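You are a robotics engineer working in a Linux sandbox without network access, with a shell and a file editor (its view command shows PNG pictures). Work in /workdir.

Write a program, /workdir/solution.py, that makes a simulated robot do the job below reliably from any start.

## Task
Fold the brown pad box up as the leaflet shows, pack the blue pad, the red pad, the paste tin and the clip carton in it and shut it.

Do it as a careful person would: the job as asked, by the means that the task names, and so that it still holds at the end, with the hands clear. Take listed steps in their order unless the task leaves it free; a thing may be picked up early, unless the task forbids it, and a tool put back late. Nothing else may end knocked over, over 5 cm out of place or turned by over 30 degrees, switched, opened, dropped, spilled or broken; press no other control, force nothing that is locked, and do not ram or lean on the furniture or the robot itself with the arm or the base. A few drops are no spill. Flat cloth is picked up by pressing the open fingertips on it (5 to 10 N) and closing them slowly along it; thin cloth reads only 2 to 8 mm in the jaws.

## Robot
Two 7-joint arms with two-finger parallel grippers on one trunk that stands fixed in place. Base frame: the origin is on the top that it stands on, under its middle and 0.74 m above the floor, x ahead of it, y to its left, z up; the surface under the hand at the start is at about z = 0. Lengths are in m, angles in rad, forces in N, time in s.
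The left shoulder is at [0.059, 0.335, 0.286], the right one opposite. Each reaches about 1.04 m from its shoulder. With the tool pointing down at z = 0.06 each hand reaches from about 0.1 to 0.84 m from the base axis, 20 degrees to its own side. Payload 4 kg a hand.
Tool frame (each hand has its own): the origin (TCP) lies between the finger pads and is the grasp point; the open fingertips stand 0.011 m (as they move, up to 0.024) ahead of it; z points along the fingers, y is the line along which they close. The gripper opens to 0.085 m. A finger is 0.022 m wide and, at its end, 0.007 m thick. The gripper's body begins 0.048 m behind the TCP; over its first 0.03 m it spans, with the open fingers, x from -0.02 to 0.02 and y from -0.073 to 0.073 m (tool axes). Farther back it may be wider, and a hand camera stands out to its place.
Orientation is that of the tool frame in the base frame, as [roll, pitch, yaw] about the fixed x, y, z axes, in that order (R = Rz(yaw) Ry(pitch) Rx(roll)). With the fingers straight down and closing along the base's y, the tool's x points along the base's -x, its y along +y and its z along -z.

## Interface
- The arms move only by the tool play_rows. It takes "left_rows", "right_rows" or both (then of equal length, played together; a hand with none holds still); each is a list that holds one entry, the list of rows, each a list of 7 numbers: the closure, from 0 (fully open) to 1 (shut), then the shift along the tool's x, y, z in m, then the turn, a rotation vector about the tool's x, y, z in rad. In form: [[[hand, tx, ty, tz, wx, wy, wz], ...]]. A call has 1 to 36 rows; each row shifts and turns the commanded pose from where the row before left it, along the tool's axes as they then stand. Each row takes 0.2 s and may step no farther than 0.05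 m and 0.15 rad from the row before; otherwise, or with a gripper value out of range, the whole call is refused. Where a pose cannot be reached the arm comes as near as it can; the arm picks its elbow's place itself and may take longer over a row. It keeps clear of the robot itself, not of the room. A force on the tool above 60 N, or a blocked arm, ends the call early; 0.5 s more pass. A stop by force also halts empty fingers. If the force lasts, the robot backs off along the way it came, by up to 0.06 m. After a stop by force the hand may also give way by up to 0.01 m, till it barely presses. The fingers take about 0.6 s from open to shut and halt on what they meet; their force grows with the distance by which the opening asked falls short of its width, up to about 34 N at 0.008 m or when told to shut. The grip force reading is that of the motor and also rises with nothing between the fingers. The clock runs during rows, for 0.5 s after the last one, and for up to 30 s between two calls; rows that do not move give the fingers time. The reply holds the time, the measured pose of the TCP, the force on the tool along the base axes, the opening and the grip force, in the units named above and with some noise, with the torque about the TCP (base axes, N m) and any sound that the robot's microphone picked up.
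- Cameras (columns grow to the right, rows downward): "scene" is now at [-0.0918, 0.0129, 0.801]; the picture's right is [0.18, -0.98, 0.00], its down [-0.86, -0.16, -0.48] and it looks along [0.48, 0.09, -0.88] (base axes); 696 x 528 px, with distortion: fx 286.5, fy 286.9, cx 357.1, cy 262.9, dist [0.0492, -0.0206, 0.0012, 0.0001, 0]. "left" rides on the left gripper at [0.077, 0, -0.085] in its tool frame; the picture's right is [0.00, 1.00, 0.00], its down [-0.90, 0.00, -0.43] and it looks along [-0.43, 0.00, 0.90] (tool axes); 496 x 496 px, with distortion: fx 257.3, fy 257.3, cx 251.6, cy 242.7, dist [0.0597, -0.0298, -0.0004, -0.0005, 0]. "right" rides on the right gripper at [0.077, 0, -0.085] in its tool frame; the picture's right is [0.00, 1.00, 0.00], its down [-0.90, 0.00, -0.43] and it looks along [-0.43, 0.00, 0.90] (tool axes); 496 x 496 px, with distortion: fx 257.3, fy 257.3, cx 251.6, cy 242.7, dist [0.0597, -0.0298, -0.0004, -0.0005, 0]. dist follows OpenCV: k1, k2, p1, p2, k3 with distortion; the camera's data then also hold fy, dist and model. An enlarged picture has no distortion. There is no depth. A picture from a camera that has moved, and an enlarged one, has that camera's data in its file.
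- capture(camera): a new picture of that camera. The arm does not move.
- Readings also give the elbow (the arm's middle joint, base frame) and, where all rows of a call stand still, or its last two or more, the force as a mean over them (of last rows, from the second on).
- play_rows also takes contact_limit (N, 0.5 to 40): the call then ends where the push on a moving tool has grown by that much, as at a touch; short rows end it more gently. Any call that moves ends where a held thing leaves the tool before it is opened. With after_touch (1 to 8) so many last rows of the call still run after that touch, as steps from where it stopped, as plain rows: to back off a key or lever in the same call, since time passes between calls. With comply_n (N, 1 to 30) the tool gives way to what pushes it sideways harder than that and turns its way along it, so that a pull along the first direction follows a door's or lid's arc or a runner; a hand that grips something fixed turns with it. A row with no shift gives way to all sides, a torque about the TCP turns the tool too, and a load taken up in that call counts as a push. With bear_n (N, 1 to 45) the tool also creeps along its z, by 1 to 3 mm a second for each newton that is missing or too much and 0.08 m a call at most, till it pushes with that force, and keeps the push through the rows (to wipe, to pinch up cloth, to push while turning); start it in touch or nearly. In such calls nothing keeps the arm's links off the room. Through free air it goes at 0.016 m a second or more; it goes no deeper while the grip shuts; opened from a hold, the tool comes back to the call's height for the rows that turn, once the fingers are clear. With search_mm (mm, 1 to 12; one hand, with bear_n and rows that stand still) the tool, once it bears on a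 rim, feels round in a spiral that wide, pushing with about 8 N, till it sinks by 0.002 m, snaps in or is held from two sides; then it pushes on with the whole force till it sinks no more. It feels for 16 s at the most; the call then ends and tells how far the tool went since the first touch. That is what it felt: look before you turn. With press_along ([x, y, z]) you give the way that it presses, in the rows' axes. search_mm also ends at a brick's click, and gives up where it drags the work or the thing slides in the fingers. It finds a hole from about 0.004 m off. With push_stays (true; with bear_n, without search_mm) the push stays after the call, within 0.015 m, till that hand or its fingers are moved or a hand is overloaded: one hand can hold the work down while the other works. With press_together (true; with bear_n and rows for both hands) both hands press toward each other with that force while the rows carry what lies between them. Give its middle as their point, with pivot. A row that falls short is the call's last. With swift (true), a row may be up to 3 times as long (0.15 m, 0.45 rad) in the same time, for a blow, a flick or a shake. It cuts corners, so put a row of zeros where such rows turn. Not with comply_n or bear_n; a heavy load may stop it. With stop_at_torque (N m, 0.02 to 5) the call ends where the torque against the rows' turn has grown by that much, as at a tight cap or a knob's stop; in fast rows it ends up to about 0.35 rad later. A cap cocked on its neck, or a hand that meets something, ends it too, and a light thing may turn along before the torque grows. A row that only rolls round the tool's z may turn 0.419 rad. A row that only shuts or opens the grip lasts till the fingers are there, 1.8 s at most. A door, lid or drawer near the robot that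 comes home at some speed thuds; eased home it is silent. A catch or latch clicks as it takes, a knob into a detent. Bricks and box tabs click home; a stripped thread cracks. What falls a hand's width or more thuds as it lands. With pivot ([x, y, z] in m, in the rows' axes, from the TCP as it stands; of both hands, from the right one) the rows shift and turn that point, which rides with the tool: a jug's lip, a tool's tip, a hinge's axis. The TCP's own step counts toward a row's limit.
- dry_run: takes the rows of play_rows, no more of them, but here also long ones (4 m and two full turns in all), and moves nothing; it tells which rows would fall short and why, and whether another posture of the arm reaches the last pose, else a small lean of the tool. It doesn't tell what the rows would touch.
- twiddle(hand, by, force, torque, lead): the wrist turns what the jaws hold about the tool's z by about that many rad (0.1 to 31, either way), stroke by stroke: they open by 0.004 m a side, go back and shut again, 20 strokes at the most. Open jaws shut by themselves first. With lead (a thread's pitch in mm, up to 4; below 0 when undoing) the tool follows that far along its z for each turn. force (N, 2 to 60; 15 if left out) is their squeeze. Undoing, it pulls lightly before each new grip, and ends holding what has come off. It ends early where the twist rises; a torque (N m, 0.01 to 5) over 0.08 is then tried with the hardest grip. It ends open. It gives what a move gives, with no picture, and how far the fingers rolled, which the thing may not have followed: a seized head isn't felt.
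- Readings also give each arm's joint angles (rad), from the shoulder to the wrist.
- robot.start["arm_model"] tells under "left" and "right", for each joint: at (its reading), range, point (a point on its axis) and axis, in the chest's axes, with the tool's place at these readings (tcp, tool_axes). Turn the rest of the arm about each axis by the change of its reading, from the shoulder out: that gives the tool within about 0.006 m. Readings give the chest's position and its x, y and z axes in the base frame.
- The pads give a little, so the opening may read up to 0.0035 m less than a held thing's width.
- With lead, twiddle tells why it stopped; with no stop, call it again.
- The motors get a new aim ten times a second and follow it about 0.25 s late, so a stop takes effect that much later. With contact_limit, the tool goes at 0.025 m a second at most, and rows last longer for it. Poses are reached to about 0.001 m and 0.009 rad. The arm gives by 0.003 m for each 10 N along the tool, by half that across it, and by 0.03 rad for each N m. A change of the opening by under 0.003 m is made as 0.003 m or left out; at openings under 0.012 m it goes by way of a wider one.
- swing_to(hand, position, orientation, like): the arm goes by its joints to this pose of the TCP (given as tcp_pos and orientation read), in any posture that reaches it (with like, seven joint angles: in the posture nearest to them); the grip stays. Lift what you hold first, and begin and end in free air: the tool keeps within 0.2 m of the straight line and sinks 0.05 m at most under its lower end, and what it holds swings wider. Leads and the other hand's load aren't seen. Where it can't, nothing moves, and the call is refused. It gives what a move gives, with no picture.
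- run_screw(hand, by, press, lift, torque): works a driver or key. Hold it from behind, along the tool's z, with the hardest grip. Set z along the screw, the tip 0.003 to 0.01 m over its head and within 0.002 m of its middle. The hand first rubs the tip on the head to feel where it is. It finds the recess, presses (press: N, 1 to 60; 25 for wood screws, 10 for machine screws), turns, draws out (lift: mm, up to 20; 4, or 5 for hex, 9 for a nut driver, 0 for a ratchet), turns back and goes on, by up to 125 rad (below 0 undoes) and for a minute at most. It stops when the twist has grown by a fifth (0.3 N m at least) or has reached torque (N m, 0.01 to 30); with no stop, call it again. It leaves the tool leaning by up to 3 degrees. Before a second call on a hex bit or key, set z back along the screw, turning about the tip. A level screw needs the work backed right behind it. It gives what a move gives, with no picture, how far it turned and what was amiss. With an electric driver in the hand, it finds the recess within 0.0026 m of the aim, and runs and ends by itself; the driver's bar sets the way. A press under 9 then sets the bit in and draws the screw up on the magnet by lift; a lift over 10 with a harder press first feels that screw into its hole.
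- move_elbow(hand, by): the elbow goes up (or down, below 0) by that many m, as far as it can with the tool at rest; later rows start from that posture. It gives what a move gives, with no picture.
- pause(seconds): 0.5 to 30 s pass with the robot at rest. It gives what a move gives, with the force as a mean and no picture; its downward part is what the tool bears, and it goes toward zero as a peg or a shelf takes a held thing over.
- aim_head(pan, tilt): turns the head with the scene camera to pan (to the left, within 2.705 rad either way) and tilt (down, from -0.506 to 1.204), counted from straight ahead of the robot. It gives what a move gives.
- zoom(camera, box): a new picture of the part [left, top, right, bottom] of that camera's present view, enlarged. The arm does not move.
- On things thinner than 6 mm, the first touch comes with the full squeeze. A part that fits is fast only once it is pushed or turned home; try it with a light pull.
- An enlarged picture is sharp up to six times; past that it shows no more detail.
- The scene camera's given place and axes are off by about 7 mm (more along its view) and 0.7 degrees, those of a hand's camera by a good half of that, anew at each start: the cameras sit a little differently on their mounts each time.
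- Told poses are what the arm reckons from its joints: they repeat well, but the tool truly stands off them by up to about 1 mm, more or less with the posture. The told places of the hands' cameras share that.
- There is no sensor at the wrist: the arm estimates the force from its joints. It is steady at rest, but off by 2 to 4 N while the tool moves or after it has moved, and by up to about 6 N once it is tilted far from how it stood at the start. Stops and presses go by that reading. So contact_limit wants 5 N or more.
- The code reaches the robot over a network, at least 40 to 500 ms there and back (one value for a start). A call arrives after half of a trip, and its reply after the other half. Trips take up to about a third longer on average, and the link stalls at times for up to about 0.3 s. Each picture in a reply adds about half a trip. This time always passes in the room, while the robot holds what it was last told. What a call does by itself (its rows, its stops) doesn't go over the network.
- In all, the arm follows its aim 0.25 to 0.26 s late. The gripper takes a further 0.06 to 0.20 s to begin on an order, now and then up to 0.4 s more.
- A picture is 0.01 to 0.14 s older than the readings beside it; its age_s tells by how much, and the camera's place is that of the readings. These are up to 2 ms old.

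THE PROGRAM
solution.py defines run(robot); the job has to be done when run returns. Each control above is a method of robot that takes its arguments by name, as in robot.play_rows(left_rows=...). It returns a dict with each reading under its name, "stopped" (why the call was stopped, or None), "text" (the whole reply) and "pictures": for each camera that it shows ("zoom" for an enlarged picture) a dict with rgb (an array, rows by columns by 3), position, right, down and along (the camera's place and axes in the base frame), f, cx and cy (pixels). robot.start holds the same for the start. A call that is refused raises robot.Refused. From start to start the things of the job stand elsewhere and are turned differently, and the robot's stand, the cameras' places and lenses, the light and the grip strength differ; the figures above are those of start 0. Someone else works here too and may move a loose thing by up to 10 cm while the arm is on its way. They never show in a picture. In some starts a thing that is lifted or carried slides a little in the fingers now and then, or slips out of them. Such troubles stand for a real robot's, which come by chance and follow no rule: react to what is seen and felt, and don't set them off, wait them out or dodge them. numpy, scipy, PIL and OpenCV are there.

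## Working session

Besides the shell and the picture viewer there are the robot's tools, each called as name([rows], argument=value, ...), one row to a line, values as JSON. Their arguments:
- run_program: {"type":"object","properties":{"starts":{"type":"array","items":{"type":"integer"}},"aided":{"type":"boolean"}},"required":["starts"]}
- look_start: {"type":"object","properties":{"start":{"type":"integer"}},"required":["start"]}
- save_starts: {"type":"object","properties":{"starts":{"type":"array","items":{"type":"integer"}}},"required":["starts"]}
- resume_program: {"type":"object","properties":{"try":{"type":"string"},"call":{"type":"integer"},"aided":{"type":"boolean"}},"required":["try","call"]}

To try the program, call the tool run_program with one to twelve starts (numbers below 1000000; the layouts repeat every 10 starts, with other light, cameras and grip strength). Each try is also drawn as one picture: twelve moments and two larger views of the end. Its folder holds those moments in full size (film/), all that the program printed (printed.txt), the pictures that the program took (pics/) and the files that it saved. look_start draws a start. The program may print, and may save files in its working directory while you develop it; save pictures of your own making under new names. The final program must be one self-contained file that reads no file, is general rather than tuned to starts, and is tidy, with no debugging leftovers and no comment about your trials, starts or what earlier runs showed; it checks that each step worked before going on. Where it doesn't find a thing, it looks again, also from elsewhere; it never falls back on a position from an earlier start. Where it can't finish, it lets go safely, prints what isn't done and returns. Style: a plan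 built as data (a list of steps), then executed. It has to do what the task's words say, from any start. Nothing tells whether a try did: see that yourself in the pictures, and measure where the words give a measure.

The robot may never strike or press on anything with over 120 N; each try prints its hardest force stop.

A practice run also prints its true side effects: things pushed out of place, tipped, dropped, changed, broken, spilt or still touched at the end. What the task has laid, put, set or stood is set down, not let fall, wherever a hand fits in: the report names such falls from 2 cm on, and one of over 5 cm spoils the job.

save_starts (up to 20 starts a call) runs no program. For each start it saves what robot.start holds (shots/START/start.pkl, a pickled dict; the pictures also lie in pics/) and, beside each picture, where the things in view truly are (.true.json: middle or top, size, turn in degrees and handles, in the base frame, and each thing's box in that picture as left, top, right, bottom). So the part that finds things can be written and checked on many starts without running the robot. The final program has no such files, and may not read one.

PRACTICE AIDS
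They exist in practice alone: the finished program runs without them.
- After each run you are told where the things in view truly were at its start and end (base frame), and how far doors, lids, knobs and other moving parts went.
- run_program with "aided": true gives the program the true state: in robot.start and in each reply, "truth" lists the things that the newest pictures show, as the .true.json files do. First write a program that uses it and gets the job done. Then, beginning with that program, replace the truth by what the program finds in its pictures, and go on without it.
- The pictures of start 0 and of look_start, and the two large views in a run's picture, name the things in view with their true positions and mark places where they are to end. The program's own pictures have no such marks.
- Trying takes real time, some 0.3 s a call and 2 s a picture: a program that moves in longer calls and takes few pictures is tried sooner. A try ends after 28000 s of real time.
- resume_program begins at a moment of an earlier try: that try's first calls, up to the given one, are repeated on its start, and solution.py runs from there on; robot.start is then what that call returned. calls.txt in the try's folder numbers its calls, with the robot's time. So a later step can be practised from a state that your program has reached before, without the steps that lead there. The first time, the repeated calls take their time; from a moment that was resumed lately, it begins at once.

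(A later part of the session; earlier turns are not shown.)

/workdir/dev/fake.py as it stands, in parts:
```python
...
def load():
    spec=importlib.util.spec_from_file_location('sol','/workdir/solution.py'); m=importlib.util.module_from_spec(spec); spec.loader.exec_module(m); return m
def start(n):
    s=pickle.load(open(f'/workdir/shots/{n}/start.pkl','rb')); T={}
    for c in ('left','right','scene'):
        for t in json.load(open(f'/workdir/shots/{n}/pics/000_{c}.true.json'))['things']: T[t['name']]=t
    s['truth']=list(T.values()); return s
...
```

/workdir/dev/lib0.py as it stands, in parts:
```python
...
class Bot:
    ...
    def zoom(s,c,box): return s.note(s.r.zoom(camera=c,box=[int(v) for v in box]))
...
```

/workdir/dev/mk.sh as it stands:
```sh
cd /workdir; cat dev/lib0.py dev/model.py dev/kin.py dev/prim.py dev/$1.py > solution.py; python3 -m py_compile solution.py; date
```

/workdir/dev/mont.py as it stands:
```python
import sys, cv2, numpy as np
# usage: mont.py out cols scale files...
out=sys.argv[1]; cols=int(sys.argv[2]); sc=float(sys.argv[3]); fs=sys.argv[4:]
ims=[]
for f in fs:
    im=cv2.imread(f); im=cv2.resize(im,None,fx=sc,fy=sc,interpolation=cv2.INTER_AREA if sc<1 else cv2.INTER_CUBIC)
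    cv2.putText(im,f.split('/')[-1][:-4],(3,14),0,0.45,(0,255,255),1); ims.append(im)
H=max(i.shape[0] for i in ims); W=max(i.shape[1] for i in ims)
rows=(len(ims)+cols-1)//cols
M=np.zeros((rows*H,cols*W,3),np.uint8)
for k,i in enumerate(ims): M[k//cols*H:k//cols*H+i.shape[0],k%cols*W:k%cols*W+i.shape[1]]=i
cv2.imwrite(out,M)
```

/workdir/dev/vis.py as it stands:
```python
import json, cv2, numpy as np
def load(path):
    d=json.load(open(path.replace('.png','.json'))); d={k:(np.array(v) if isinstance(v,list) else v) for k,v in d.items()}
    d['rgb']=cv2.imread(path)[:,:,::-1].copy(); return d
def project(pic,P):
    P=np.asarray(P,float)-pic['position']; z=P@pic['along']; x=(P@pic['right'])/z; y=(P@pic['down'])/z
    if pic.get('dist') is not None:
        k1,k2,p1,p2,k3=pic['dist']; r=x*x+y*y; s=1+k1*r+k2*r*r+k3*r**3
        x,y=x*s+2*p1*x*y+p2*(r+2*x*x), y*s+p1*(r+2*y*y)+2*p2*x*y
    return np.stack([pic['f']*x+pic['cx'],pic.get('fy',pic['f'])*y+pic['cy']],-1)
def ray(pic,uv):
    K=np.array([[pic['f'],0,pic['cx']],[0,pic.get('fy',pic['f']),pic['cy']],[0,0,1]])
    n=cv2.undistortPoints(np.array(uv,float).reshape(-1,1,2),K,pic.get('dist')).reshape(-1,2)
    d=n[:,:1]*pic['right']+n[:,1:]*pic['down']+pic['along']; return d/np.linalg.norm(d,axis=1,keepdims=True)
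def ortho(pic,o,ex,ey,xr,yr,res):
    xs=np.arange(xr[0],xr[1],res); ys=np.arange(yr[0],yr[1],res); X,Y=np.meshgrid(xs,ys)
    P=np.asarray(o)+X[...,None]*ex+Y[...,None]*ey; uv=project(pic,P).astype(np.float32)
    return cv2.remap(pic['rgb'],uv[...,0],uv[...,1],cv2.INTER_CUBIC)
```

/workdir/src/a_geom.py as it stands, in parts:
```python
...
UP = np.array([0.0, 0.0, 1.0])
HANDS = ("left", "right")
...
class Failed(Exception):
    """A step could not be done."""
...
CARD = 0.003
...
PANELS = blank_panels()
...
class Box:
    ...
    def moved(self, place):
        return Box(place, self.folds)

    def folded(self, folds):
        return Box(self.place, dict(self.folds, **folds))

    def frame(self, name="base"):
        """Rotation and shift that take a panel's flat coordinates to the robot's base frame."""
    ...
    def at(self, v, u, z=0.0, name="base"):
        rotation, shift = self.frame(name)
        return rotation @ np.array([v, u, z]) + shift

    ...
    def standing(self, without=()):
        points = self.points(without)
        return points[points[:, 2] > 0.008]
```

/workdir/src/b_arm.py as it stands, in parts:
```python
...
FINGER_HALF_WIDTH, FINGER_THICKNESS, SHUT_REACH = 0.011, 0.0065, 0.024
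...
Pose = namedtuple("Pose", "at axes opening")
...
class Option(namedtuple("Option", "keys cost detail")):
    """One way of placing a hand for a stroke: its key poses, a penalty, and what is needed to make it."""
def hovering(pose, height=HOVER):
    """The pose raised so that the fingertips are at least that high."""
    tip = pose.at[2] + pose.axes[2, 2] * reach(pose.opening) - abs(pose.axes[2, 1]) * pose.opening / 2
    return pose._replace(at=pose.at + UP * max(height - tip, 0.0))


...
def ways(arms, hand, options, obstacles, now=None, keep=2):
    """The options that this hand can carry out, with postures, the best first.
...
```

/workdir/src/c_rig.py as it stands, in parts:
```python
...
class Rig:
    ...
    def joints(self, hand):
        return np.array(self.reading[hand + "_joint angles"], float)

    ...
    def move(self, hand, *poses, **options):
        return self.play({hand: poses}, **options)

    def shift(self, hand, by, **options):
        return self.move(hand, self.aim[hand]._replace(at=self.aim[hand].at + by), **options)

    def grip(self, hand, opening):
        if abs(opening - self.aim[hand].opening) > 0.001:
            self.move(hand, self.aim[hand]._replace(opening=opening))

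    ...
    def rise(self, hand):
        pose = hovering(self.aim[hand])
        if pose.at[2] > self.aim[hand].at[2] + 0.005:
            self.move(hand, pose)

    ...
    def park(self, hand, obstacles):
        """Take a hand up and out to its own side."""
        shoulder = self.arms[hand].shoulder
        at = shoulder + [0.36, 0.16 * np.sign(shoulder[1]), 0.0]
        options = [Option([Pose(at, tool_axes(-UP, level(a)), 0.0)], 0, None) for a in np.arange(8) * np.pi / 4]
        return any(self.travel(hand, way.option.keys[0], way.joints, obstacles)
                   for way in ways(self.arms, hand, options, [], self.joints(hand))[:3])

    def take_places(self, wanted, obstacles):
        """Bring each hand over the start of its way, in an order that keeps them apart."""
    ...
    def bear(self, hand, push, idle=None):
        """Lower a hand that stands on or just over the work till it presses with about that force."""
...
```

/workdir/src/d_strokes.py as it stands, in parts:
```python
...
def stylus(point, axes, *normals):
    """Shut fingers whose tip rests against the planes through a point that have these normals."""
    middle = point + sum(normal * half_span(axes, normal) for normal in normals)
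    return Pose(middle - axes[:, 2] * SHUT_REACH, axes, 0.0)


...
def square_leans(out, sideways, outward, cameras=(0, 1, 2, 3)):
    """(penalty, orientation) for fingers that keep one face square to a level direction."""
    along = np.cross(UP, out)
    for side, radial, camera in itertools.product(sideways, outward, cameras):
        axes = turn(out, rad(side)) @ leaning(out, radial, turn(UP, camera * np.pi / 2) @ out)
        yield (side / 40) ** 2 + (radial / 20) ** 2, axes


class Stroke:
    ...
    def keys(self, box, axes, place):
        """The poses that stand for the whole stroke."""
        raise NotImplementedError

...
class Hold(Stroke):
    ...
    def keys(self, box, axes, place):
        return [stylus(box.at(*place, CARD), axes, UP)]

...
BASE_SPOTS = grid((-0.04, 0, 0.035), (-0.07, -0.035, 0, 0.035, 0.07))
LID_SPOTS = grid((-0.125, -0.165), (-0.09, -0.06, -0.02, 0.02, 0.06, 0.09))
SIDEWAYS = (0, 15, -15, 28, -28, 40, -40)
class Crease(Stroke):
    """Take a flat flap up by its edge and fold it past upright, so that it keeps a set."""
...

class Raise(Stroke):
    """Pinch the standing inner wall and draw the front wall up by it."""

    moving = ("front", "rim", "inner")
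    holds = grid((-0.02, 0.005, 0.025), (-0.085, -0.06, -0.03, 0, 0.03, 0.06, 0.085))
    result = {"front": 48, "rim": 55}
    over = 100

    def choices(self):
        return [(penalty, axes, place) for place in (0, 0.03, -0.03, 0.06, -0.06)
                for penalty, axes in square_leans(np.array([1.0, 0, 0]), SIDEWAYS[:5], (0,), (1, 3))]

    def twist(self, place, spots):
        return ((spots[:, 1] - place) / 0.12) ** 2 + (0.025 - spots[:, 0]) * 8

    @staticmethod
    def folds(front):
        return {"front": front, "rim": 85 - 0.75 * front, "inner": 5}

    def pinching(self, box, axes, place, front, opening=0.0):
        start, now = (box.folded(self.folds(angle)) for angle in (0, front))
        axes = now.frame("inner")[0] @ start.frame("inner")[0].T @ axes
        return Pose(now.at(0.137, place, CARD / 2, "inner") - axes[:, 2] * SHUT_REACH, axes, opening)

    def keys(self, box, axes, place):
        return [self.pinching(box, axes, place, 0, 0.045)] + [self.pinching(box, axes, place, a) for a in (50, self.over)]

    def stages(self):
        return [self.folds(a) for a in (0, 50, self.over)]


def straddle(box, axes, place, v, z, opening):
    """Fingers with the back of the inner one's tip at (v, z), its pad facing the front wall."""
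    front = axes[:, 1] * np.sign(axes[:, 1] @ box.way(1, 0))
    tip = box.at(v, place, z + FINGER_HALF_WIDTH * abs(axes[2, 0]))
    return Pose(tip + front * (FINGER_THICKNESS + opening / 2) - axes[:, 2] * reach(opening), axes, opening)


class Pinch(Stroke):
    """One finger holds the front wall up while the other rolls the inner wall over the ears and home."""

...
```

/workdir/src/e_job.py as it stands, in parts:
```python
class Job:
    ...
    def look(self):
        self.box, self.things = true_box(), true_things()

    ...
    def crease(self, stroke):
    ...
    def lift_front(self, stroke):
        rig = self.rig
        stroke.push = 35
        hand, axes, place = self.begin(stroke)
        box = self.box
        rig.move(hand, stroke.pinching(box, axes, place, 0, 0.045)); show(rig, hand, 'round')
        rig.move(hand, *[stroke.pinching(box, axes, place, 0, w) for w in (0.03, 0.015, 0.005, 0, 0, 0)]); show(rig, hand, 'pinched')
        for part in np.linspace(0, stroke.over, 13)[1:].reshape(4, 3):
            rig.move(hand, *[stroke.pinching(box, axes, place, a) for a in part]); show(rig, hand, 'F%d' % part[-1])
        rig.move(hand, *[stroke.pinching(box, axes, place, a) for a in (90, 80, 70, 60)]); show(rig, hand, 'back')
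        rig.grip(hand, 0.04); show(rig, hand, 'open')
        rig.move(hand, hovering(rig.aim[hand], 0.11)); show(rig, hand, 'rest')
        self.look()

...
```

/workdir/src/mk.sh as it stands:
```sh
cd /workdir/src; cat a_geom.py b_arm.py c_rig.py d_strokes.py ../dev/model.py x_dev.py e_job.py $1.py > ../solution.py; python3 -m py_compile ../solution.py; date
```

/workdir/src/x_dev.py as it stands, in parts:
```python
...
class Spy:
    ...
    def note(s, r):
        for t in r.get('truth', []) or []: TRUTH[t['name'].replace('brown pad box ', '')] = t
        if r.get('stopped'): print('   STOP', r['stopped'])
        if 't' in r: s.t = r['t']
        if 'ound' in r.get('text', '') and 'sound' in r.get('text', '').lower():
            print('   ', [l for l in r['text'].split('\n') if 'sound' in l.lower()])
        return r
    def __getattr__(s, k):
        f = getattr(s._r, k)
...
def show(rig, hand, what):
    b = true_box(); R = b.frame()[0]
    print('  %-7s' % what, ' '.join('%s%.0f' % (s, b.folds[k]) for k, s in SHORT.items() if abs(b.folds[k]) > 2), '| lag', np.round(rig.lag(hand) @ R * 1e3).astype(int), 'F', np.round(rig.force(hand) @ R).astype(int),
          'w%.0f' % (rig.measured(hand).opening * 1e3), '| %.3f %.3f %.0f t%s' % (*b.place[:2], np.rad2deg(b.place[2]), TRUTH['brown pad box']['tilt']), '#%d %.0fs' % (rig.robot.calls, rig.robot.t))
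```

resume_program(try="028_start0", call=163, aided=true)

```text
start 0: the program ran to its end; ended at 368 s after 42 calls; force stops 0; side effects: none; picture: runs/029_start0/film.png
truly, at the start (base frame, m): brown pad box middle [0.308, -0.007, 0.002], turned 77.0 degrees; blue pad middle [0.428, 0.268, 0.021], turned 95.0 degrees; brown pad box inside top [0.307, -0.006, 0.003], turned 77.0 degrees; red pad middle [0.351, 0.264, 0.021], turned 90.0 degrees; paste tin middle [0.272, 0.261, 0.023], turned 101.0 degrees; clip carton middle [0.197, 0.257, 0.023], turned 97.0 degrees; brown pad box front wall middle [0.392, -0.026, 0.002], turned to -0.0 degrees (shut 90.0, open 0.0); brown pad box wall top middle [0.416, -0.032, 0.002], turned to -0.0 degrees (shut 90.0, open 0.0); brown pad box inner wall middle [0.44, -0.038, 0.002], turned to -0.0 degrees (shut 90.0, open 0.0); brown pad box right front ear middle [0.426, 0.11, 0.002], turned to -0.0 degrees (shut 90.0, open 0.0); brown pad box left front ear middle [0.362, -0.164, 0.002], turned to -0.0 degrees (shut 90.0, open 0.0); brown pad box right side middle [0.341, 0.13, 0.002], turned to 0.0 degrees (shut 90.0, open 0.0); brown pad box back wall middle [0.225, 0.013, 0.002], turned to -0.0 degrees (shut 90.0, open 0.0); brown pad box left side middle [0.276, -0.143, 0.002], turned to 0.0 degrees (shut 90.0, open 0.0); brown pad box right back ear middle [0.258, 0.15, 0.002], turned to 0.0 degrees (shut 90.0, open 0.0); brown pad box left back ear middle [0.193, -0.124, 0.002], turned to 0.0 degrees (shut 90.0, open 0.0)
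truly, at the end (base frame, m): brown pad box middle [0.31, -0.006, 0.002], turned 77.0 degrees; blue pad middle [0.428, 0.268, 0.021], turned 94.0 degrees; brown pad box inside top [0.309, -0.005, 0.003], turned 77.0 degrees; red pad middle [0.351, 0.265, 0.021], turned 89.0 degrees; paste tin middle [0.272, 0.261, 0.023], turned 100.0 degrees; clip carton middle [0.197, 0.258, 0.023], turned 96.0 degrees; beige shorts middle [0.222, -0.629, 0.036], its own corners (two of the hem, then the upper outer ends) [[0.272, -0.641, 0.001], [0.266, -0.524, 0.001], [0.156, -0.511, 0.004], [0.134, -0.66, 0.002]], the middle of its top edge [0.202, -0.553, 0.001], 17% lying open; pad kit board middle [0.312, 0.263, 0.006], turned 92.0 degrees
truly, parts that move: brown pad box front wall turns from 90 (shut) to 0 (open) degrees: -0 at the start, -0 to 92.3 on the way, 89.4 at the end; brown pad box wall top turns from 90 (shut) to 0 (open) degrees: -0 at the start, -0 to 124.8 on the way, 81 at the end; brown pad box inner wall turns from 90 (shut) to 0 (open) degrees: -0 at the start, -4.5 to 108.3 on the way, 97.9 at the end; brown pad box right front ear turns from 90 (shut) to 0 (open) degrees: -0 at the start, -36.8 to 147.9 on the way, 89.5 at the end; brown pad box left front ear turns from 90 (shut) to 0 (open) degrees: -0 at the start, -28.6 to 148.4 on the way, 89.5 at the end; brown pad box right side turns from 90 (shut) to 0 (open) degrees: 0 at the start, 0 to 92 on the way, 89.9 at the end; brown pad box back wall turns from 90 (shut) to 0 (open) degrees: -0 at the start, -0 to 0.3 on the way, 0.1 at the end; brown pad box left side turns from 90 (shut) to 0 (open) degrees: 0 at the start, 0 to 93.3 on the way, 90 at the end

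   right z[ 0.  0. -1.] x[0. 1. 0.] 0.03 c0.3 left z[ 0.18  0.18 -0.97] x[-0.7 -0.7 -0.3] (-0.02, -0.03) c0.2
  held    F49 R64 I30 lS88 rS87 lfe86 rfe84 lbe77 rbe76 | lag [ 0  0 12] F [-4  4 28] w0 | 0.310 -0.005 -13 t0 #17 319s
  (0.118, 0.022, 36, 0.085) F49 R64 I30 lS88 rS87 lfe85 rfe84 lbe77 rbe76 | lag [0 0 0] F [-1  0  1] w85 | 0.310 -0.005 -13 t0 #18 322s
  (0.085, 0.03, 36, 0.085) F57 R63 I30 lS88 rS86 lfe86 rfe85 lbe77 rbe76 | lag [0 0 0] F [ 1 -1  0] w85 | 0.310 -0.005 -13 t0 #19 324s
  (0.064, 0.037, 36, 0.085) F88 R62 I30 lS87 rS85 lfe89 rfe92 lbe77 rbe76 | lag [ 2  0 -1] F [ 3  1 -2] w85 | 0.310 -0.005 -13 t0 #20 326s
  (0.064, 0.037, 36, 0.043) F89 R62 I30 lS87 rS86 lfe90 rfe93 lbe77 rbe76 | lag [1 0 1] F [ 1 -1  1] w44 | 0.310 -0.005 -13 t0 #21 328s
  (0.064, 0.034, 22, 0.038) F89 R62 I30 lS87 rS86 lfe90 rfe92 lbe77 rbe76 | lag [1 0 0] F [ 2 -1  1] w39 | 0.310 -0.005 -13 t0 #22 330s
  (0.064, 0.028, 7, 0.033) F91 R81 I34 lS89 rS88 lfe91 rfe95 lbe77 rbe76 | lag [1 1 1] F [2 0 4] w34 | 0.310 -0.005 -13 t0 #23 332s
  (0.064, 0.018, 0, 0.029) F90 R96 I41 lS90 rS90 lfe90 rfe92 lbe77 rbe76 | lag [1 1 2] F [ 4 -1  6] w31 | 0.310 -0.005 -13 t0 #24 335s
  (0.0645, 0.006, 0, 0.029) F90 R98 I50 lS90 rS90 lfe90 rfe90 lbe77 rbe76 | lag [1 1 2] F [2 0 5] w31 | 0.310 -0.005 -13 t0 #25 337s
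  w0.022  F89 R97 I59 lS90 rS90 lfe90 rfe90 lbe77 rbe76 | lag [-1  1  2] F [1 0 4] w25 | 0.310 -0.005 -13 t0 #26 338s
  w0.016  F88 R95 I64 lS90 rS90 lfe90 rfe90 lbe77 rbe76 | lag [-2  1  2] F [-1 -1  4] w23 | 0.310 -0.005 -13 t0 #27 340s
  w0.010  F88 R89 I73 lS90 rS90 lfe90 rfe90 lbe77 rbe76 | lag [-4  1  2] F [-4  0  7] w22 | 0.310 -0.005 -13 t0 #28 341s
  shut    F88 R83 I82 lS90 rS90 lfe90 rfe90 lbe77 rbe76 | lag [-3  1  2] F [-2  0  4] w20 | 0.311 -0.006 -13 t0 #30 343s
  lean5   F88 R79 I89 lS90 rS90 lfe90 rfe90 lbe77 rbe76 | lag [2 1 2] F [3 0 4] w18 | 0.311 -0.006 -13 t0 #31 344s
  lean10  F89 R71 I102 lS90 rS90 lfe90 rfe90 lbe77 rbe76 | lag [2 1 1] F [ 1 -2  3] w14 | 0.310 -0.006 -13 t0 #32 346s
  lean15  F89 R71 I99 lS90 rS90 lfe90 rfe90 lbe77 rbe76 | lag [-1  1  2] F [-3 -2  3] w16 | 0.310 -0.006 -13 t0 #33 348s
  lean0   F90 R72 I108 lS90 rS90 lfe90 rfe90 lbe77 rbe76 | lag [4 1 2] F [6 0 5] w9 | 0.310 -0.006 -13 t0 #34 350s
  open    F89 R81 I98 lS90 rS90 lfe90 rfe90 lbe77 rbe76 | lag [4 1 2] F [ 0 -1  0] w35 | 0.310 -0.006 -13 t0 #35 351s
  rest    F89 R81 I98 lS90 rS90 lfe90 rfe90 lbe77 rbe76 | lag [0 0 0] F [-1 -1 -1] w35 | 0.310 -0.006 -13 t0 #36 353s
```

```bash
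cd /workdir; cat dev/maps.py; ls runs/029_start0/pics; python3 - <<'E'
import pickle
s=pickle.load(open('/workdir/shots/3/start.pkl','rb')); print(s.keys()); print(s['text'])
E
```

```text
import json,cv2,numpy as np,sys
sys.path.insert(0,'dev')
import vis
PAN=[[(-.064,-.119),(.064,-.119),(.064,.119),(-.064,.119)],[(.064,-.12),(.1075,-.12),(.1075,.12),(.064,.12)],[(.1075,-.116),(.1545,-.113),(.1545,.113),(.1075,.116)],[(-.064,-.119),(-.107,-.119),(-.107,.119),(-.064,.119)],[(-.107,-.1145),(-.2245,-.1145),(-.2245,.1145),(-.107,.1145)],[(-.2245,-.109),(-.259,-.098),(-.259,.098),(-.2245,.109)]]
for s in (1,-1):
    PAN+=[[(-.061,s*.119),(.061,s*.119),(.061,s*.161),(-.061,s*.161)],[(.061,s*.122),(.116,s*.122),(.116,s*.15),(.096,s*.1595),(.061,s*.1595)],[(-.061,s*.122),(-.1105,s*.122),(-.1105,s*.15),(-.09,s*.1595),(-.061,s*.1595)],[(-.112,s*.1145),(-.151,s*.1495),(-.204,s*.1495),(-.217,s*.1145)]]
S=500
def px(p): p=np.asarray(p,float); return np.stack([(0.5-p[...,1])*S,(0.55-p[...,0])*S],-1).round().astype(np.int32)
def rect(t):
    a=np.deg2rad(t['yaw']); R=np.array([[np.cos(a),-np.sin(a)],[np.sin(a),np.cos(a)]]); w,h=t['size'][:2]
    return np.array([(-w,-h),(w,-h),(w,h),(-w,h)])/2@R.T+t['centre'][:2]
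def draw(n):
    T={t['name']:t for t in json.load(open(f'shots/{n}/pics/000_scene.true.json'))['things']}
    im=np.full((550,550,3),255,np.uint8)
    if n%10 in (3,5,7,8): cv2.polylines(im,[px([(-0.1,0.585),(0.485,0),(-0.1,-0.585)])],False,(0,0,0),1)
    else: cv2.polylines(im,[px([(-0.5,0.39),(0.485,0.39),(0.485,-0.6)])],False,(0,0,0),1)
    t=T['brown pad box']; a=np.deg2rad(t['yaw']-90); R=np.array([[np.cos(a),-np.sin(a)],[np.sin(a),np.cos(a)]])
    for p in PAN: cv2.polylines(im,[px(np.array(p)@R.T+t['centre'][:2])],True,(30,90,160),1)
    for k,t in T.items():
        if 'size' in t and 'centre' in t and 'pad box' not in k: cv2.polylines(im,[px(rect(t))],True,(200,80,0),1); 
    for c,r in (((0,0),.045),((.06,.335),.046),((.06,-.335),.046)): cv2.circle(im,tuple(px(c).tolist()),int(r*S),(0,0,200),2)
    for c in ((.06,.335),(.06,-.335)): cv2.circle(im,tuple(px(c).tolist()),int(.23*S),(180,180,255),1)
    cv2.putText(im,str(n),(10,25),0,0.8,(0,0,0),2); return im
if __name__=='__main__':
    ims=[draw(n) for n in (3,5,7,0,6,1)]
    cv2.imwrite('dev/m.png',np.vstack([np.hstack(ims[:3]),np.hstack(ims[3:])]))
    for n in range(10):
        T={t['name']:t for t in json.load(open(f'shots/{n}/pics/000_scene.true.json'))['things']}
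        print(n,[(k,t.get('centre'),t.get('size'),t.get('yaw')) for k,t in T.items() if 'pad box' not in k and k not in ('blue pad','red pad','paste tin','clip carton')])
201_scene.json
201_scene.png
202_left.json
202_left.png
203_right.json
203_right.png
246_zoom.json
246_zoom.png
dict_keys(['stopped', 'text', 't', 'left_tcp_pos', 'left_orientation', 'left_contact_force', 'left_moment', 'left_gripper_width', 'left_grip_force', 'left_joint angles', 'left_elbow', 'right_tcp_pos', 'right_orientation', 'right_contact_force', 'right_moment', 'right_gripper_width', 'right_grip_force', 'right_joint angles', 'right_elbow', 'chest position', 'chest axes', 'head pan, tilt', 'pictures', 'arm_model'])
t: 0.0
left_tcp_pos: [0.4434, 0.1228, 0.2398]
left_orientation: [3.142, 0.0, -3.14]
left_contact_force: [0.0, 0.0, 0.0]
left_moment: [0.0, 0.0, 0.0]
left_gripper_width: 0.0851
left_grip_force: 0.0
left_joint angles: [0.08, 0.431, -0.599, 1.618, 0.258, 1.173, 2.405]
left_elbow: [0.2331, 0.323, 0.67]
right_tcp_pos: [0.5496, -0.3689, 0.2535]
right_orientation: [3.141, 0.0, 3.141]
right_contact_force: [0.0, 0.0, 0.0]
right_moment: [0.0, 0.0, 0.0]
right_gripper_width: 0.0851
right_grip_force: 0.0
right_joint angles: [0.552, 0.665, 1.141, 1.438, -0.602, 1.421, -2.546]
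right_elbow: [0.29, -0.199, 0.6141]
chest position: [0.0, -0.0001, 0.2858]
chest axes: [[1.0, 0.0002, 0.0], [-0.0002, 1.0, 0.0], [0.0, 0.0, 1.0]]
head pan, tilt: [-0.155, 1.183]
```

```bash
cd /workdir; python3 dev/maps.py | cut -c1-250; python3 dev/mont.py /tmp/m.png 2 0.9 runs/029_start0/pics/246_zoom.png shots/3/pics/000_scene.png
```

```text
0 []
1 [('pad kit board', [0.305, 0.282, 0.006], [0.14, 0.32, 0.012], 89.0)]
2 []
3 [('pad kit board', [0.256, 0.027, 0.006], [0.14, 0.32, 0.012], 49.0)]
4 [('pad kit board', [0.314, 0.244, 0.006], [0.14, 0.32, 0.012], 87.0)]
5 [('pad kit board', [0.243, 0.028, 0.006], [0.14, 0.32, 0.012], 39.0)]
6 []
7 [('pad kit board', [0.268, 0.035, 0.006], [0.14, 0.32, 0.012], 48.0)]
8 [('pad kit board', [0.27, 0.05, 0.006], [0.14, 0.32, 0.012], 50.0)]
9 [('pad kit board', [0.315, 0.253, 0.006], [0.14, 0.32, 0.012], 97.0)]
```

View /workdir/dev/m.png

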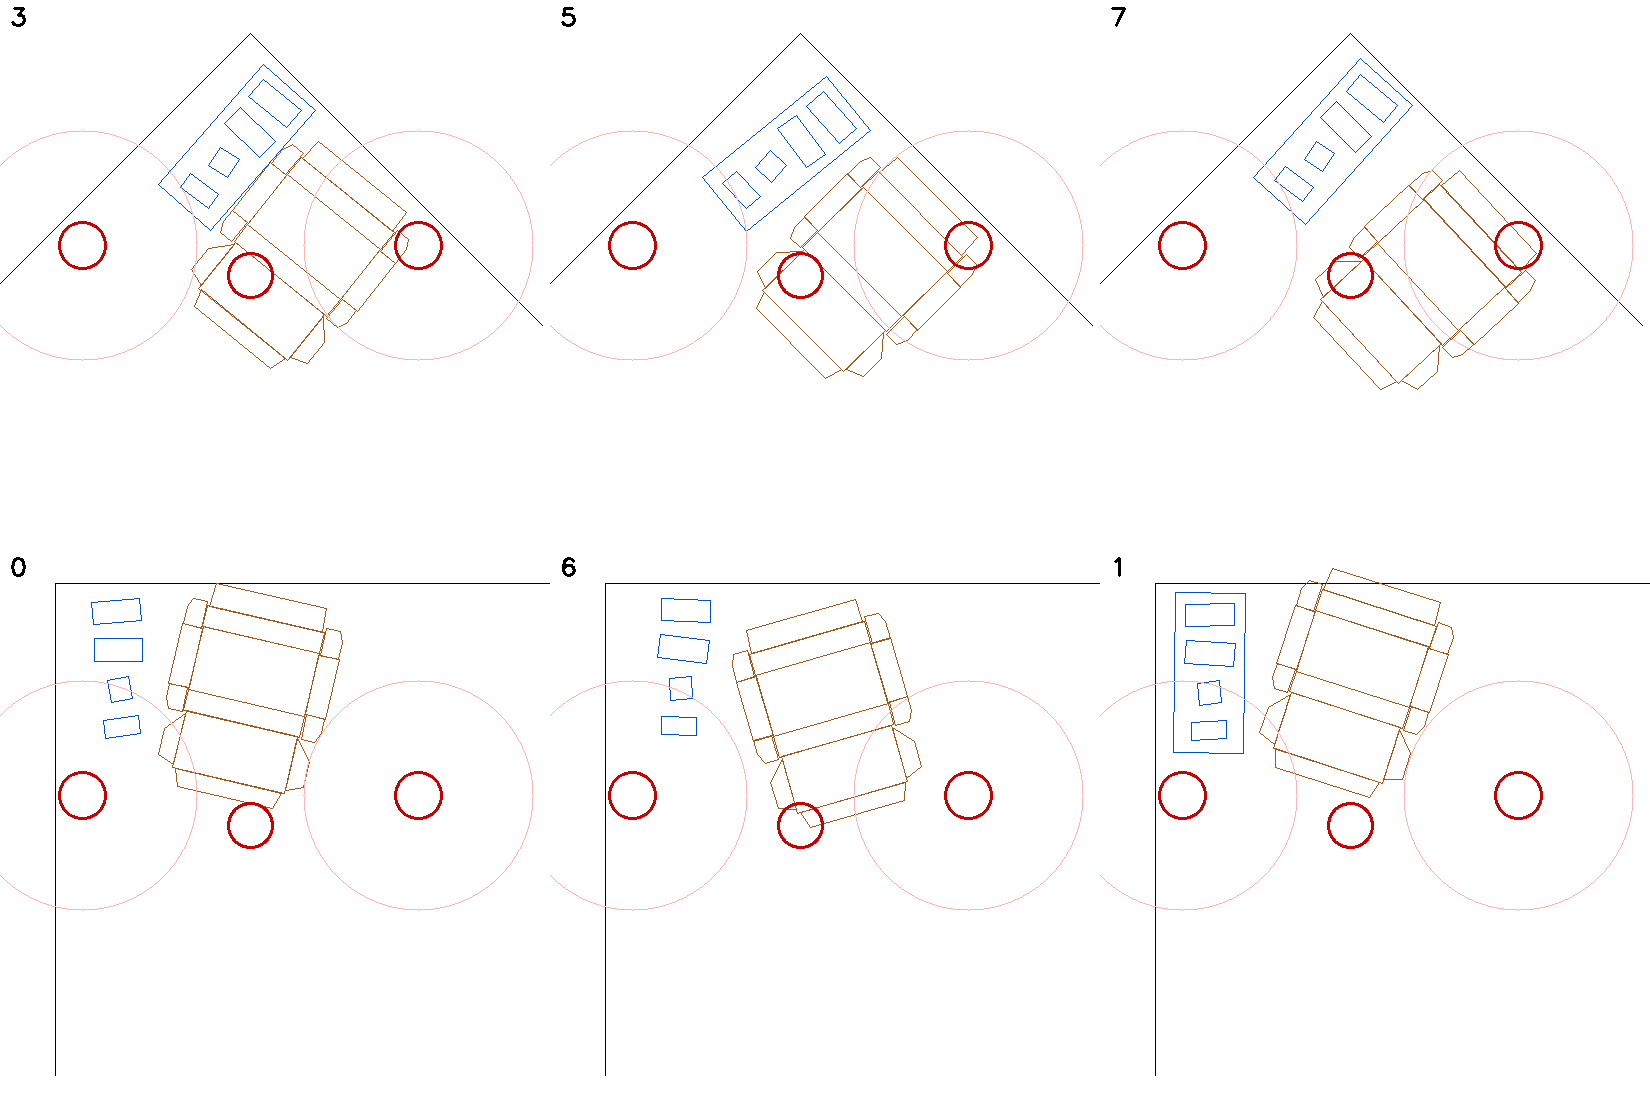

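View /tmp/m.png

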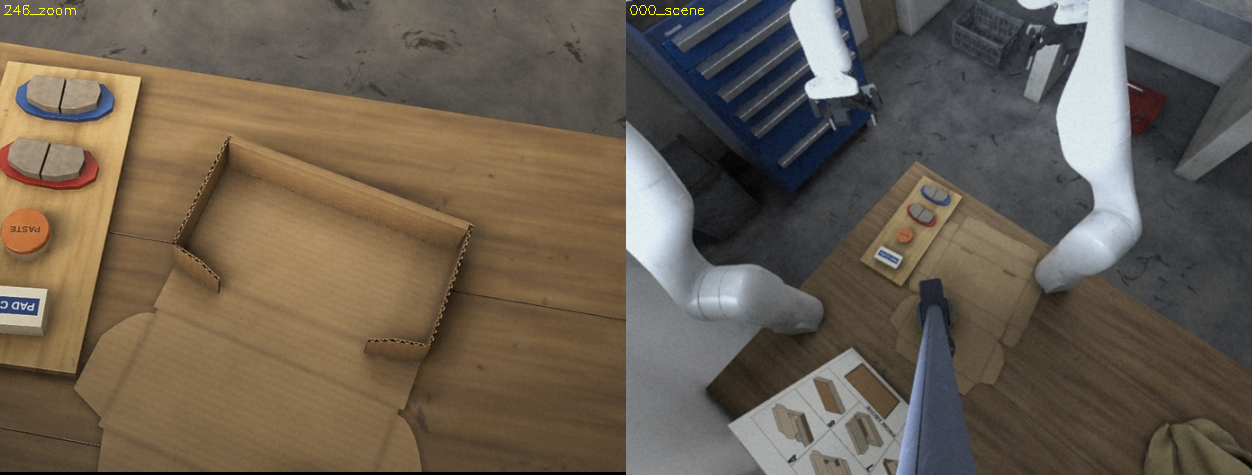

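```bash
cd /workdir/src; python3 - <<'E'
s=open('d_strokes.py').read()
i=s.index('class Raise'); j=s.index('def straddle')
s=s[:i]+'''class Raise(Stroke):
    """Pinch a standing flap and draw the wall that carries it up by it."""

    def __init__(self, wall, flap, bent, grip, over, lean, holds, moving):
        self.wall, self.flap, self.bent, self.grip, self.over, self.lean = wall, flap, bent, grip, over, lean
        self.holds, self.moving = holds, moving

    def choices(self):
        return [(penalty, axes, place) for place in (0, 0.03, -0.03, 0.06, -0.06)
                for penalty, axes in square_leans(np.array([1.0, 0, 0]), SIDEWAYS[:5], (0,), (1, 3))]

    def twist(self, place, spots):
        return ((spots[:, 1] - place) / 0.12) ** 2 + np.abs(spots[:, 0] - PANELS[self.wall].hinge[0]) * 8

    def folds(self, angle):
        return {self.wall: angle, self.bent: 90 - angle * (1 - self.lean / self.over)}

    def pinching(self, box, axes, place, angle, opening=0.0):
        start, now = (box.folded(self.folds(a)) for a in (0, angle))
        axes = now.frame(self.flap)[0] @ start.frame(self.flap)[0].T @ axes
        return Pose(now.at(self.grip, place, CARD / 2, self.flap) - axes[:, 2] * SHUT_REACH, axes, opening)

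    def keys(self, box, axes, place):
        return [self.pinching(box, axes, place, 0, 0.045)] + [self.pinching(box, axes, place, a) for a in (self.over / 2, self.over)]

    def stages(self):
        return [self.folds(a) for a in (0, self.over / 2, self.over)]


LID_PARTS = ("back", "lid", "tuck", "left wing", "right wing")


class Shut(Stroke):
    moving = LID_PARTS
    holds = ()

    def choices(self):
        return [(penalty + abs(place), axes, place) for place in (0, 0.04, -0.04)
                for penalty, axes in square_leans(np.array([-1.0, 0, 0]), SIDEWAYS[:5], (0, 15), (0, 1, 2, 3))]

    @staticmethod
    def behind(box, axes, place, back, lid, off=0.0):
        box = box.folded({"back": back, "lid": lid})
        out = box.way(-1, 0)
        if back + lid < 90:
            return stylus(box.at(-0.226, place, 0, "lid") - UP * 0.02 + out * off, axes, out, UP)
        return stylus(box.at(-0.205, place, -off, "lid"), axes, out, UP)

    def keys(self, box, axes, place):
        return [self.behind(box, axes, place, *a) for a in ((box.folds["back"] - 8, 0, 0.015), (90, 0), (90, 45), (90, 90))]

    def stages(self):
        return [{}, {"back": 90}, {"back": 90, "lid": 45}, {"back": 90, "lid": 90}]


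'''+s[j:]
open('d_strokes.py','w').write(s)
s=open('e_job.py').read()
s=s.replace("for a in (90, 80, 70, 60)]); show(rig, hand, 'back')","for a in np.linspace(0.9, 0.6, 4) * stroke.over]); show(rig, hand, 'back')")
s=s.replace("rig.move(hand, hovering(rig.aim[hand], 0.11)); show","rig.shift(hand, -rig.aim[hand].axes[:, 2] * 0.04); rig.rise(hand); show")
s+='''
    def solo(self, hand, options, obstacles):
        rig = self.rig
        for way in sorted([w for h in ([hand] if hand else HANDS) for w in ways(rig.arms, h, options, obstacles, rig.joints(h))], key=lambda w: w.cost)[:4]:
            if rig.take_places([way], np.vstack([self.box.standing(), self.things])):
                rig.move(way.hand, way.option.keys[0])
                return way
        raise Failed('solo')

    def slide(self, place):
        rig = self.rig
        def pose(box, axes, w): 
            axes = box.frame()[0] @ axes
            return Pose(box.at(0.061, 0, 0.022) - axes[:, 2] * SHUT_REACH, axes, w)
        there = self.box.moved(place)
        options = [Option([hovering(pose(self.box, a, 0.04)), pose(self.box, a, 0.04), pose(there, a, 0.0)], p, a) for p, a in square_leans(np.array([1.0, 0, 0]), (0,), (0,), (1, 3))]
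        way = self.solo(None, options, [])
        hand = way.hand
        rig.move(hand, way.option.keys[1]); rig.grip(hand, 0); show(rig, hand, 'grip')
        rig.move(hand, way.option.keys[2], step=0.015); show(rig, hand, 'slid')
        rig.grip(hand, 0.04); rig.rise(hand); self.look()

    def shut(self, stroke):
        rig = self.rig
        for h in HANDS: rig.park(h, self.box.standing())
        box = self.box
        options = stroke.options(box)
        options = [o._replace(keys=[hovering(o.keys[1], 0.17)] + o.keys[1:]) for o in options]
        way = self.solo('left', options, [])
        hand, axes, place = way.hand, box.frame()[0] @ way.option.detail[0], way.option.detail[1]
        keys = [stylus(box.at(0.0625, -0.06, 0.047), box.frame()[0] @ a, UP) for p, a in square_leans(np.array([1.0, 0, 0]), (0, 15, -15, 28, -28), (30,), (1, 3))]
        keys = [k._replace(at=k.at - box.way(1, 0) * 0.0056) for k in keys if k.axes[:, 2] @ box.way(0, 1) > 0.2]
        stop = self.solo('right', [Option([hovering(k), k], 0, None) for k in keys], [])
        pose = stop.option.keys[1]
        rig.move('right', pose._replace(at=pose.at + UP * 0.003)); rig.bear('right', 20); show(rig, 'right', 'held')
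        b0 = box.folds['back'] - 8
        rig.move(hand, stroke.behind(box, axes, place, b0, 0, 0.015))
        rig.move(hand, *[stroke.behind(box, axes, place, b, 0) for b in np.linspace(b0, 90, 10)]); show(rig, hand, 'B90')
        for l0, l1 in ((0, 20), (20, 45), (45, 60), (60, 68), (68, 74), (74, 80)):
            rig.move(hand, *[stroke.behind(box, axes, place, 90, l) for l in np.linspace(l0, l1, 5)]); show(rig, hand, 'L%d' % l1)
        rig.shift('right', UP * 0.009); rig.shift('right', box.way(0.05, 0, 0.01)); show(rig, hand, 'helper off')
        for l0, l1 in ((80, 86), (86, 91), (91, 95)):
            rig.move(hand, *[stroke.behind(box, axes, place, 90, l) for l in np.linspace(l0, l1, 3)]); show(rig, hand, 'L%d' % l1)
        for k in range(3):
            rig.shift(hand, UP * 0.015, step=0.005); show(rig, hand, 'up')
        rig.shift(hand, UP * 0.1); show(rig, hand, 'off')
'''
open('e_job.py','w').write(s)
s=open('x_dev.py').read()
s=s.replace('''        if 'ound' in r.get('text', '') and 'sound' in r.get('text', '').lower():
            print('   ', [l for l in r['text'].split('\\n') if 'sound' in l.lower()])
''','''        for l in r.get('text', '').split('\\n'):
            if l and not l.startswith(('t:', 'left_', 'right_', 'chest', 'head', 'every row', 'stopped in')) and 'fall short' not in l: print('    >>', l[:150])
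''')
open('x_dev.py','w').write(s)
E
cat > m2.py <<'E'
def run(robot):
    robot = Spy(robot); robot.capture(camera='scene'); robot.capture(camera='left'); robot.capture(camera='right')
    job = Job(robot)
    job.slide((0.39, -0.03, 0))
    for s in ('left', 'right'):
        job.crease(Crease(s + ' wing', 0.035, (0, 0.012, -0.012), 160, LID_SPOTS, (), 10))
    job.crease(Crease('tuck', 0.0345, (0, 0.04, -0.04, 0.075, -0.075), 160, LID_SPOTS, ()))
    robot.zoom(camera='scene', box=[310,190,460,340])
    job.lift_front(Raise('back', 'tuck', 'tuck', -0.24, 92, 42, BASE_SPOTS, LID_PARTS))
    job.shut(Shut())
    for h in HANDS: job.rig.park(h, job.box.standing())
    robot.zoom(camera='scene', box=[310,170,460,320])
E
sh mk.sh m2; tail -3 ../runs/029_start0/calls.txt
```

```text
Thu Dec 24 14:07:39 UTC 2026
203 362.7 s swing_to
204 367.2 s swing_to
205 367.5 s zoom
```

resume_program(try="029_start0", call=204, aided=true)

```text
start 0: the program crashed; ended at 534 s after 92 calls; force stops 0; side effects: none; picture: runs/030_start0/film.png
truly, at the start (base frame, m): brown pad box middle [0.308, -0.007, 0.002], turned 77.0 degrees; blue pad middle [0.428, 0.268, 0.021], turned 95.0 degrees; brown pad box inside top [0.307, -0.006, 0.003], turned 77.0 degrees; red pad middle [0.351, 0.264, 0.021], turned 90.0 degrees; paste tin middle [0.272, 0.261, 0.023], turned 101.0 degrees; clip carton middle [0.197, 0.257, 0.023], turned 97.0 degrees; brown pad box front wall middle [0.392, -0.026, 0.002], turned to -0.0 degrees (shut 90.0, open 0.0); brown pad box wall top middle [0.416, -0.032, 0.002], turned to -0.0 degrees (shut 90.0, open 0.0); brown pad box inner wall middle [0.44, -0.038, 0.002], turned to -0.0 degrees (shut 90.0, open 0.0); brown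 pad box right front ear middle [0.426, 0.11, 0.002], turned to -0.0 degrees (shut 90.0, open 0.0); brown pad box left front ear middle [0.362, -0.164, 0.002], turned to -0.0 degrees (shut 90.0, open 0.0); brown pad box right side middle [0.341, 0.13, 0.002], turned to 0.0 degrees (shut 90.0, open 0.0); brown pad box back wall middle [0.225, 0.013, 0.002], turned to -0.0 degrees (shut 90.0, open 0.0); brown pad box left side middle [0.276, -0.143, 0.002], turned to 0.0 degrees (shut 90.0, open 0.0); brown pad box right back ear middle [0.258, 0.15, 0.002], turned to 0.0 degrees (shut 90.0, open 0.0); brown pad box left back ear middle [0.193, -0.124, 0.002], turned to 0.0 degrees (shut 90.0, open 0.0)
truly, at the end (base frame, m): brown pad box middle [0.394, -0.024, 0.002], turned 92.0 degrees; blue pad middle [0.428, 0.268, 0.021], turned 94.0 degrees; brown pad box inside top [0.393, -0.024, 0.003], turned 92.0 degrees; red pad middle [0.351, 0.265, 0.021], turned 89.0 degrees; paste tin middle [0.272, 0.261, 0.023], turned 100.0 degrees; clip carton middle [0.197, 0.258, 0.023], turned 96.0 degrees; beige shorts middle [0.222, -0.629, 0.036], its own corners (two of the hem, then the upper outer ends) [[0.272, -0.641, 0.001], [0.266, -0.524, 0.001], [0.156, -0.511, 0.004], [0.134, -0.66, 0.002]], the middle of its top edge [0.202, -0.553, 0.001], 17% lying open; pad kit board middle [0.312, 0.263, 0.006], turned 92.0 degrees; brown pad box left side middle [0.398, -0.143, 0.023], turned to 89.9 degrees (shut 90.0, open 0.0)
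truly, parts that move: brown pad box front wall turns from 90 (shut) to 0 (open) degrees: -0 at the start, -0 to 90.6 on the way, 89.4 at the end; brown pad box wall top turns from 90 (shut) to 0 (open) degrees: -0 at the start, -0 to 97.7 on the way, 82.4 at the end; brown pad box inner wall turns from 90 (shut) to 0 (open) degrees: -0 at the start, -0 to 108.3 on the way, 96.6 at the end; brown pad box right front ear turns from 90 (shut) to 0 (open) degrees: -0 at the start, -0 to 91.4 on the way, 89.5 at the end; brown pad box left front ear turns from 90 (shut) to 0 (open) degrees: -0 at the start, -0 to 94.6 on the way, 89.5 at the end; brown pad box right side turns from 90 (shut) to 0 (open) degrees: 0 at the start, 0 to 90 on the way, 89.8 at the end; brown pad box back wall turns from 90 (shut) to 0 (open) degrees: -0 at the start, -0.5 to 0.2 on the way, 0 at the end; brown pad box left side turns from 90 (shut) to 0 (open) degrees: 0 at the start, 0 to 90.3 on the way, 89.9 at the end
f: [2.793, -5.236]
    >> right joints allow a turn about the tool's z of: [2.793, -5.236]
    >> right joints allow a turn about the tool's z of: [2.793, -5.236]
  held    F89 R82 I97 lS90 rS90 lbe77 rbe76 lW97 rW6 | lag [ 0  0 14] F [-7 -4 32] w0 | 0.394 -0.025 1 t0 #80 513s
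    >> left joints allow a turn about the tool's z of: [2.618, -4.712]
  round   F89 R82 I97 lS90 rS90 lbe77 rbe76 lW97 rW6 | lag [0 0 0] F [-1  0  1] w46 | 0.394 -0.025 1 t0 #81 514s
    >> left joints allow a turn about the tool's z of: [2.618, -4.712]
  pinched F89 R82 I97 lS90 rS90 lbe77 rbe76 lW97 rW6 | lag [0 0 0] F [0 0 0] w0 | 0.394 -0.024 1 t0 #82 517s
    >> left joints allow a turn about the tool's z of: [2.443, -4.712]
  F23     F89 R82 I97 lS90 rS90 lbe77 rbe76 lW97 rW6 | lag [1 0 0] F [-1  0  0] w0 | 0.394 -0.024 1 t0 #83 518s
    >> left joints allow a turn about the tool's z of: [2.443, -4.712]
  F46     F89 R82 I97 lS90 rS90 lbe77 rbe76 lW97 rW6 | lag [0 0 0] F [0 0 0] w0 | 0.394 -0.024 1 t0 #84 520s
    >> left joints allow a turn about the tool's z of: [1.92, -4.712]
  F69     F89 R82 I97 lS90 rS90 lbe77 rbe76 lW97 rW6 | lag [0 0 1] F [ 1  0 -2] w0 | 0.394 -0.024 1 t0 #85 521s
    >> left joints allow a turn about the tool's z of: [1.92, -2.618]
  F92     F89 R82 I97 lS90 rS90 lbe77 rbe76 lW97 rW6 | lag [1 0 0] F [-1  0 -1] w0 | 0.394 -0.024 2 t0 #86 522s
    >> left joints allow a turn about the tool's z of: [2.443, -4.712]
  back    F89 R82 I97 lS90 rS90 lbe77 rbe76 lW97 rW6 | lag [0 0 1] F [ 0 -1  1] w0 | 0.394 -0.024 2 t0 #87 524s
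    >> left joints allow a turn about the tool's z of: [2.443, -4.712]
  open    F89 R82 I97 lS90 rS90 lbe77 rbe76 lW97 rW6 | lag [-1  0  0] F [ 0 -2  1] w40 | 0.394 -0.024 2 t0 #88 525s
    >> left joints allow a turn about the tool's z of: [1.92, -4.712]
  rest    F89 R82 I97 lS90 rS90 lbe77 rbe76 lW97 rW6 | lag [0 1 0] F [ 2 -1 -1] w40 | 0.394 -0.024 2 t0 #89 526s
    >> right joints allow a turn about the tool's z of: [2.793, -5.411]
Traceback (most recent call last):
  File "solution.py", line 1092, in run
    job.shut(Shut())
    ~~~~~~~~^^^^^^^^
  File "solution.py", line 1065, in shut
    way = self.solo('left', options, [])
  File "solution.py", line 1044, in solo
    raise Failed('solo')
<run_path>.Failed: solo
```

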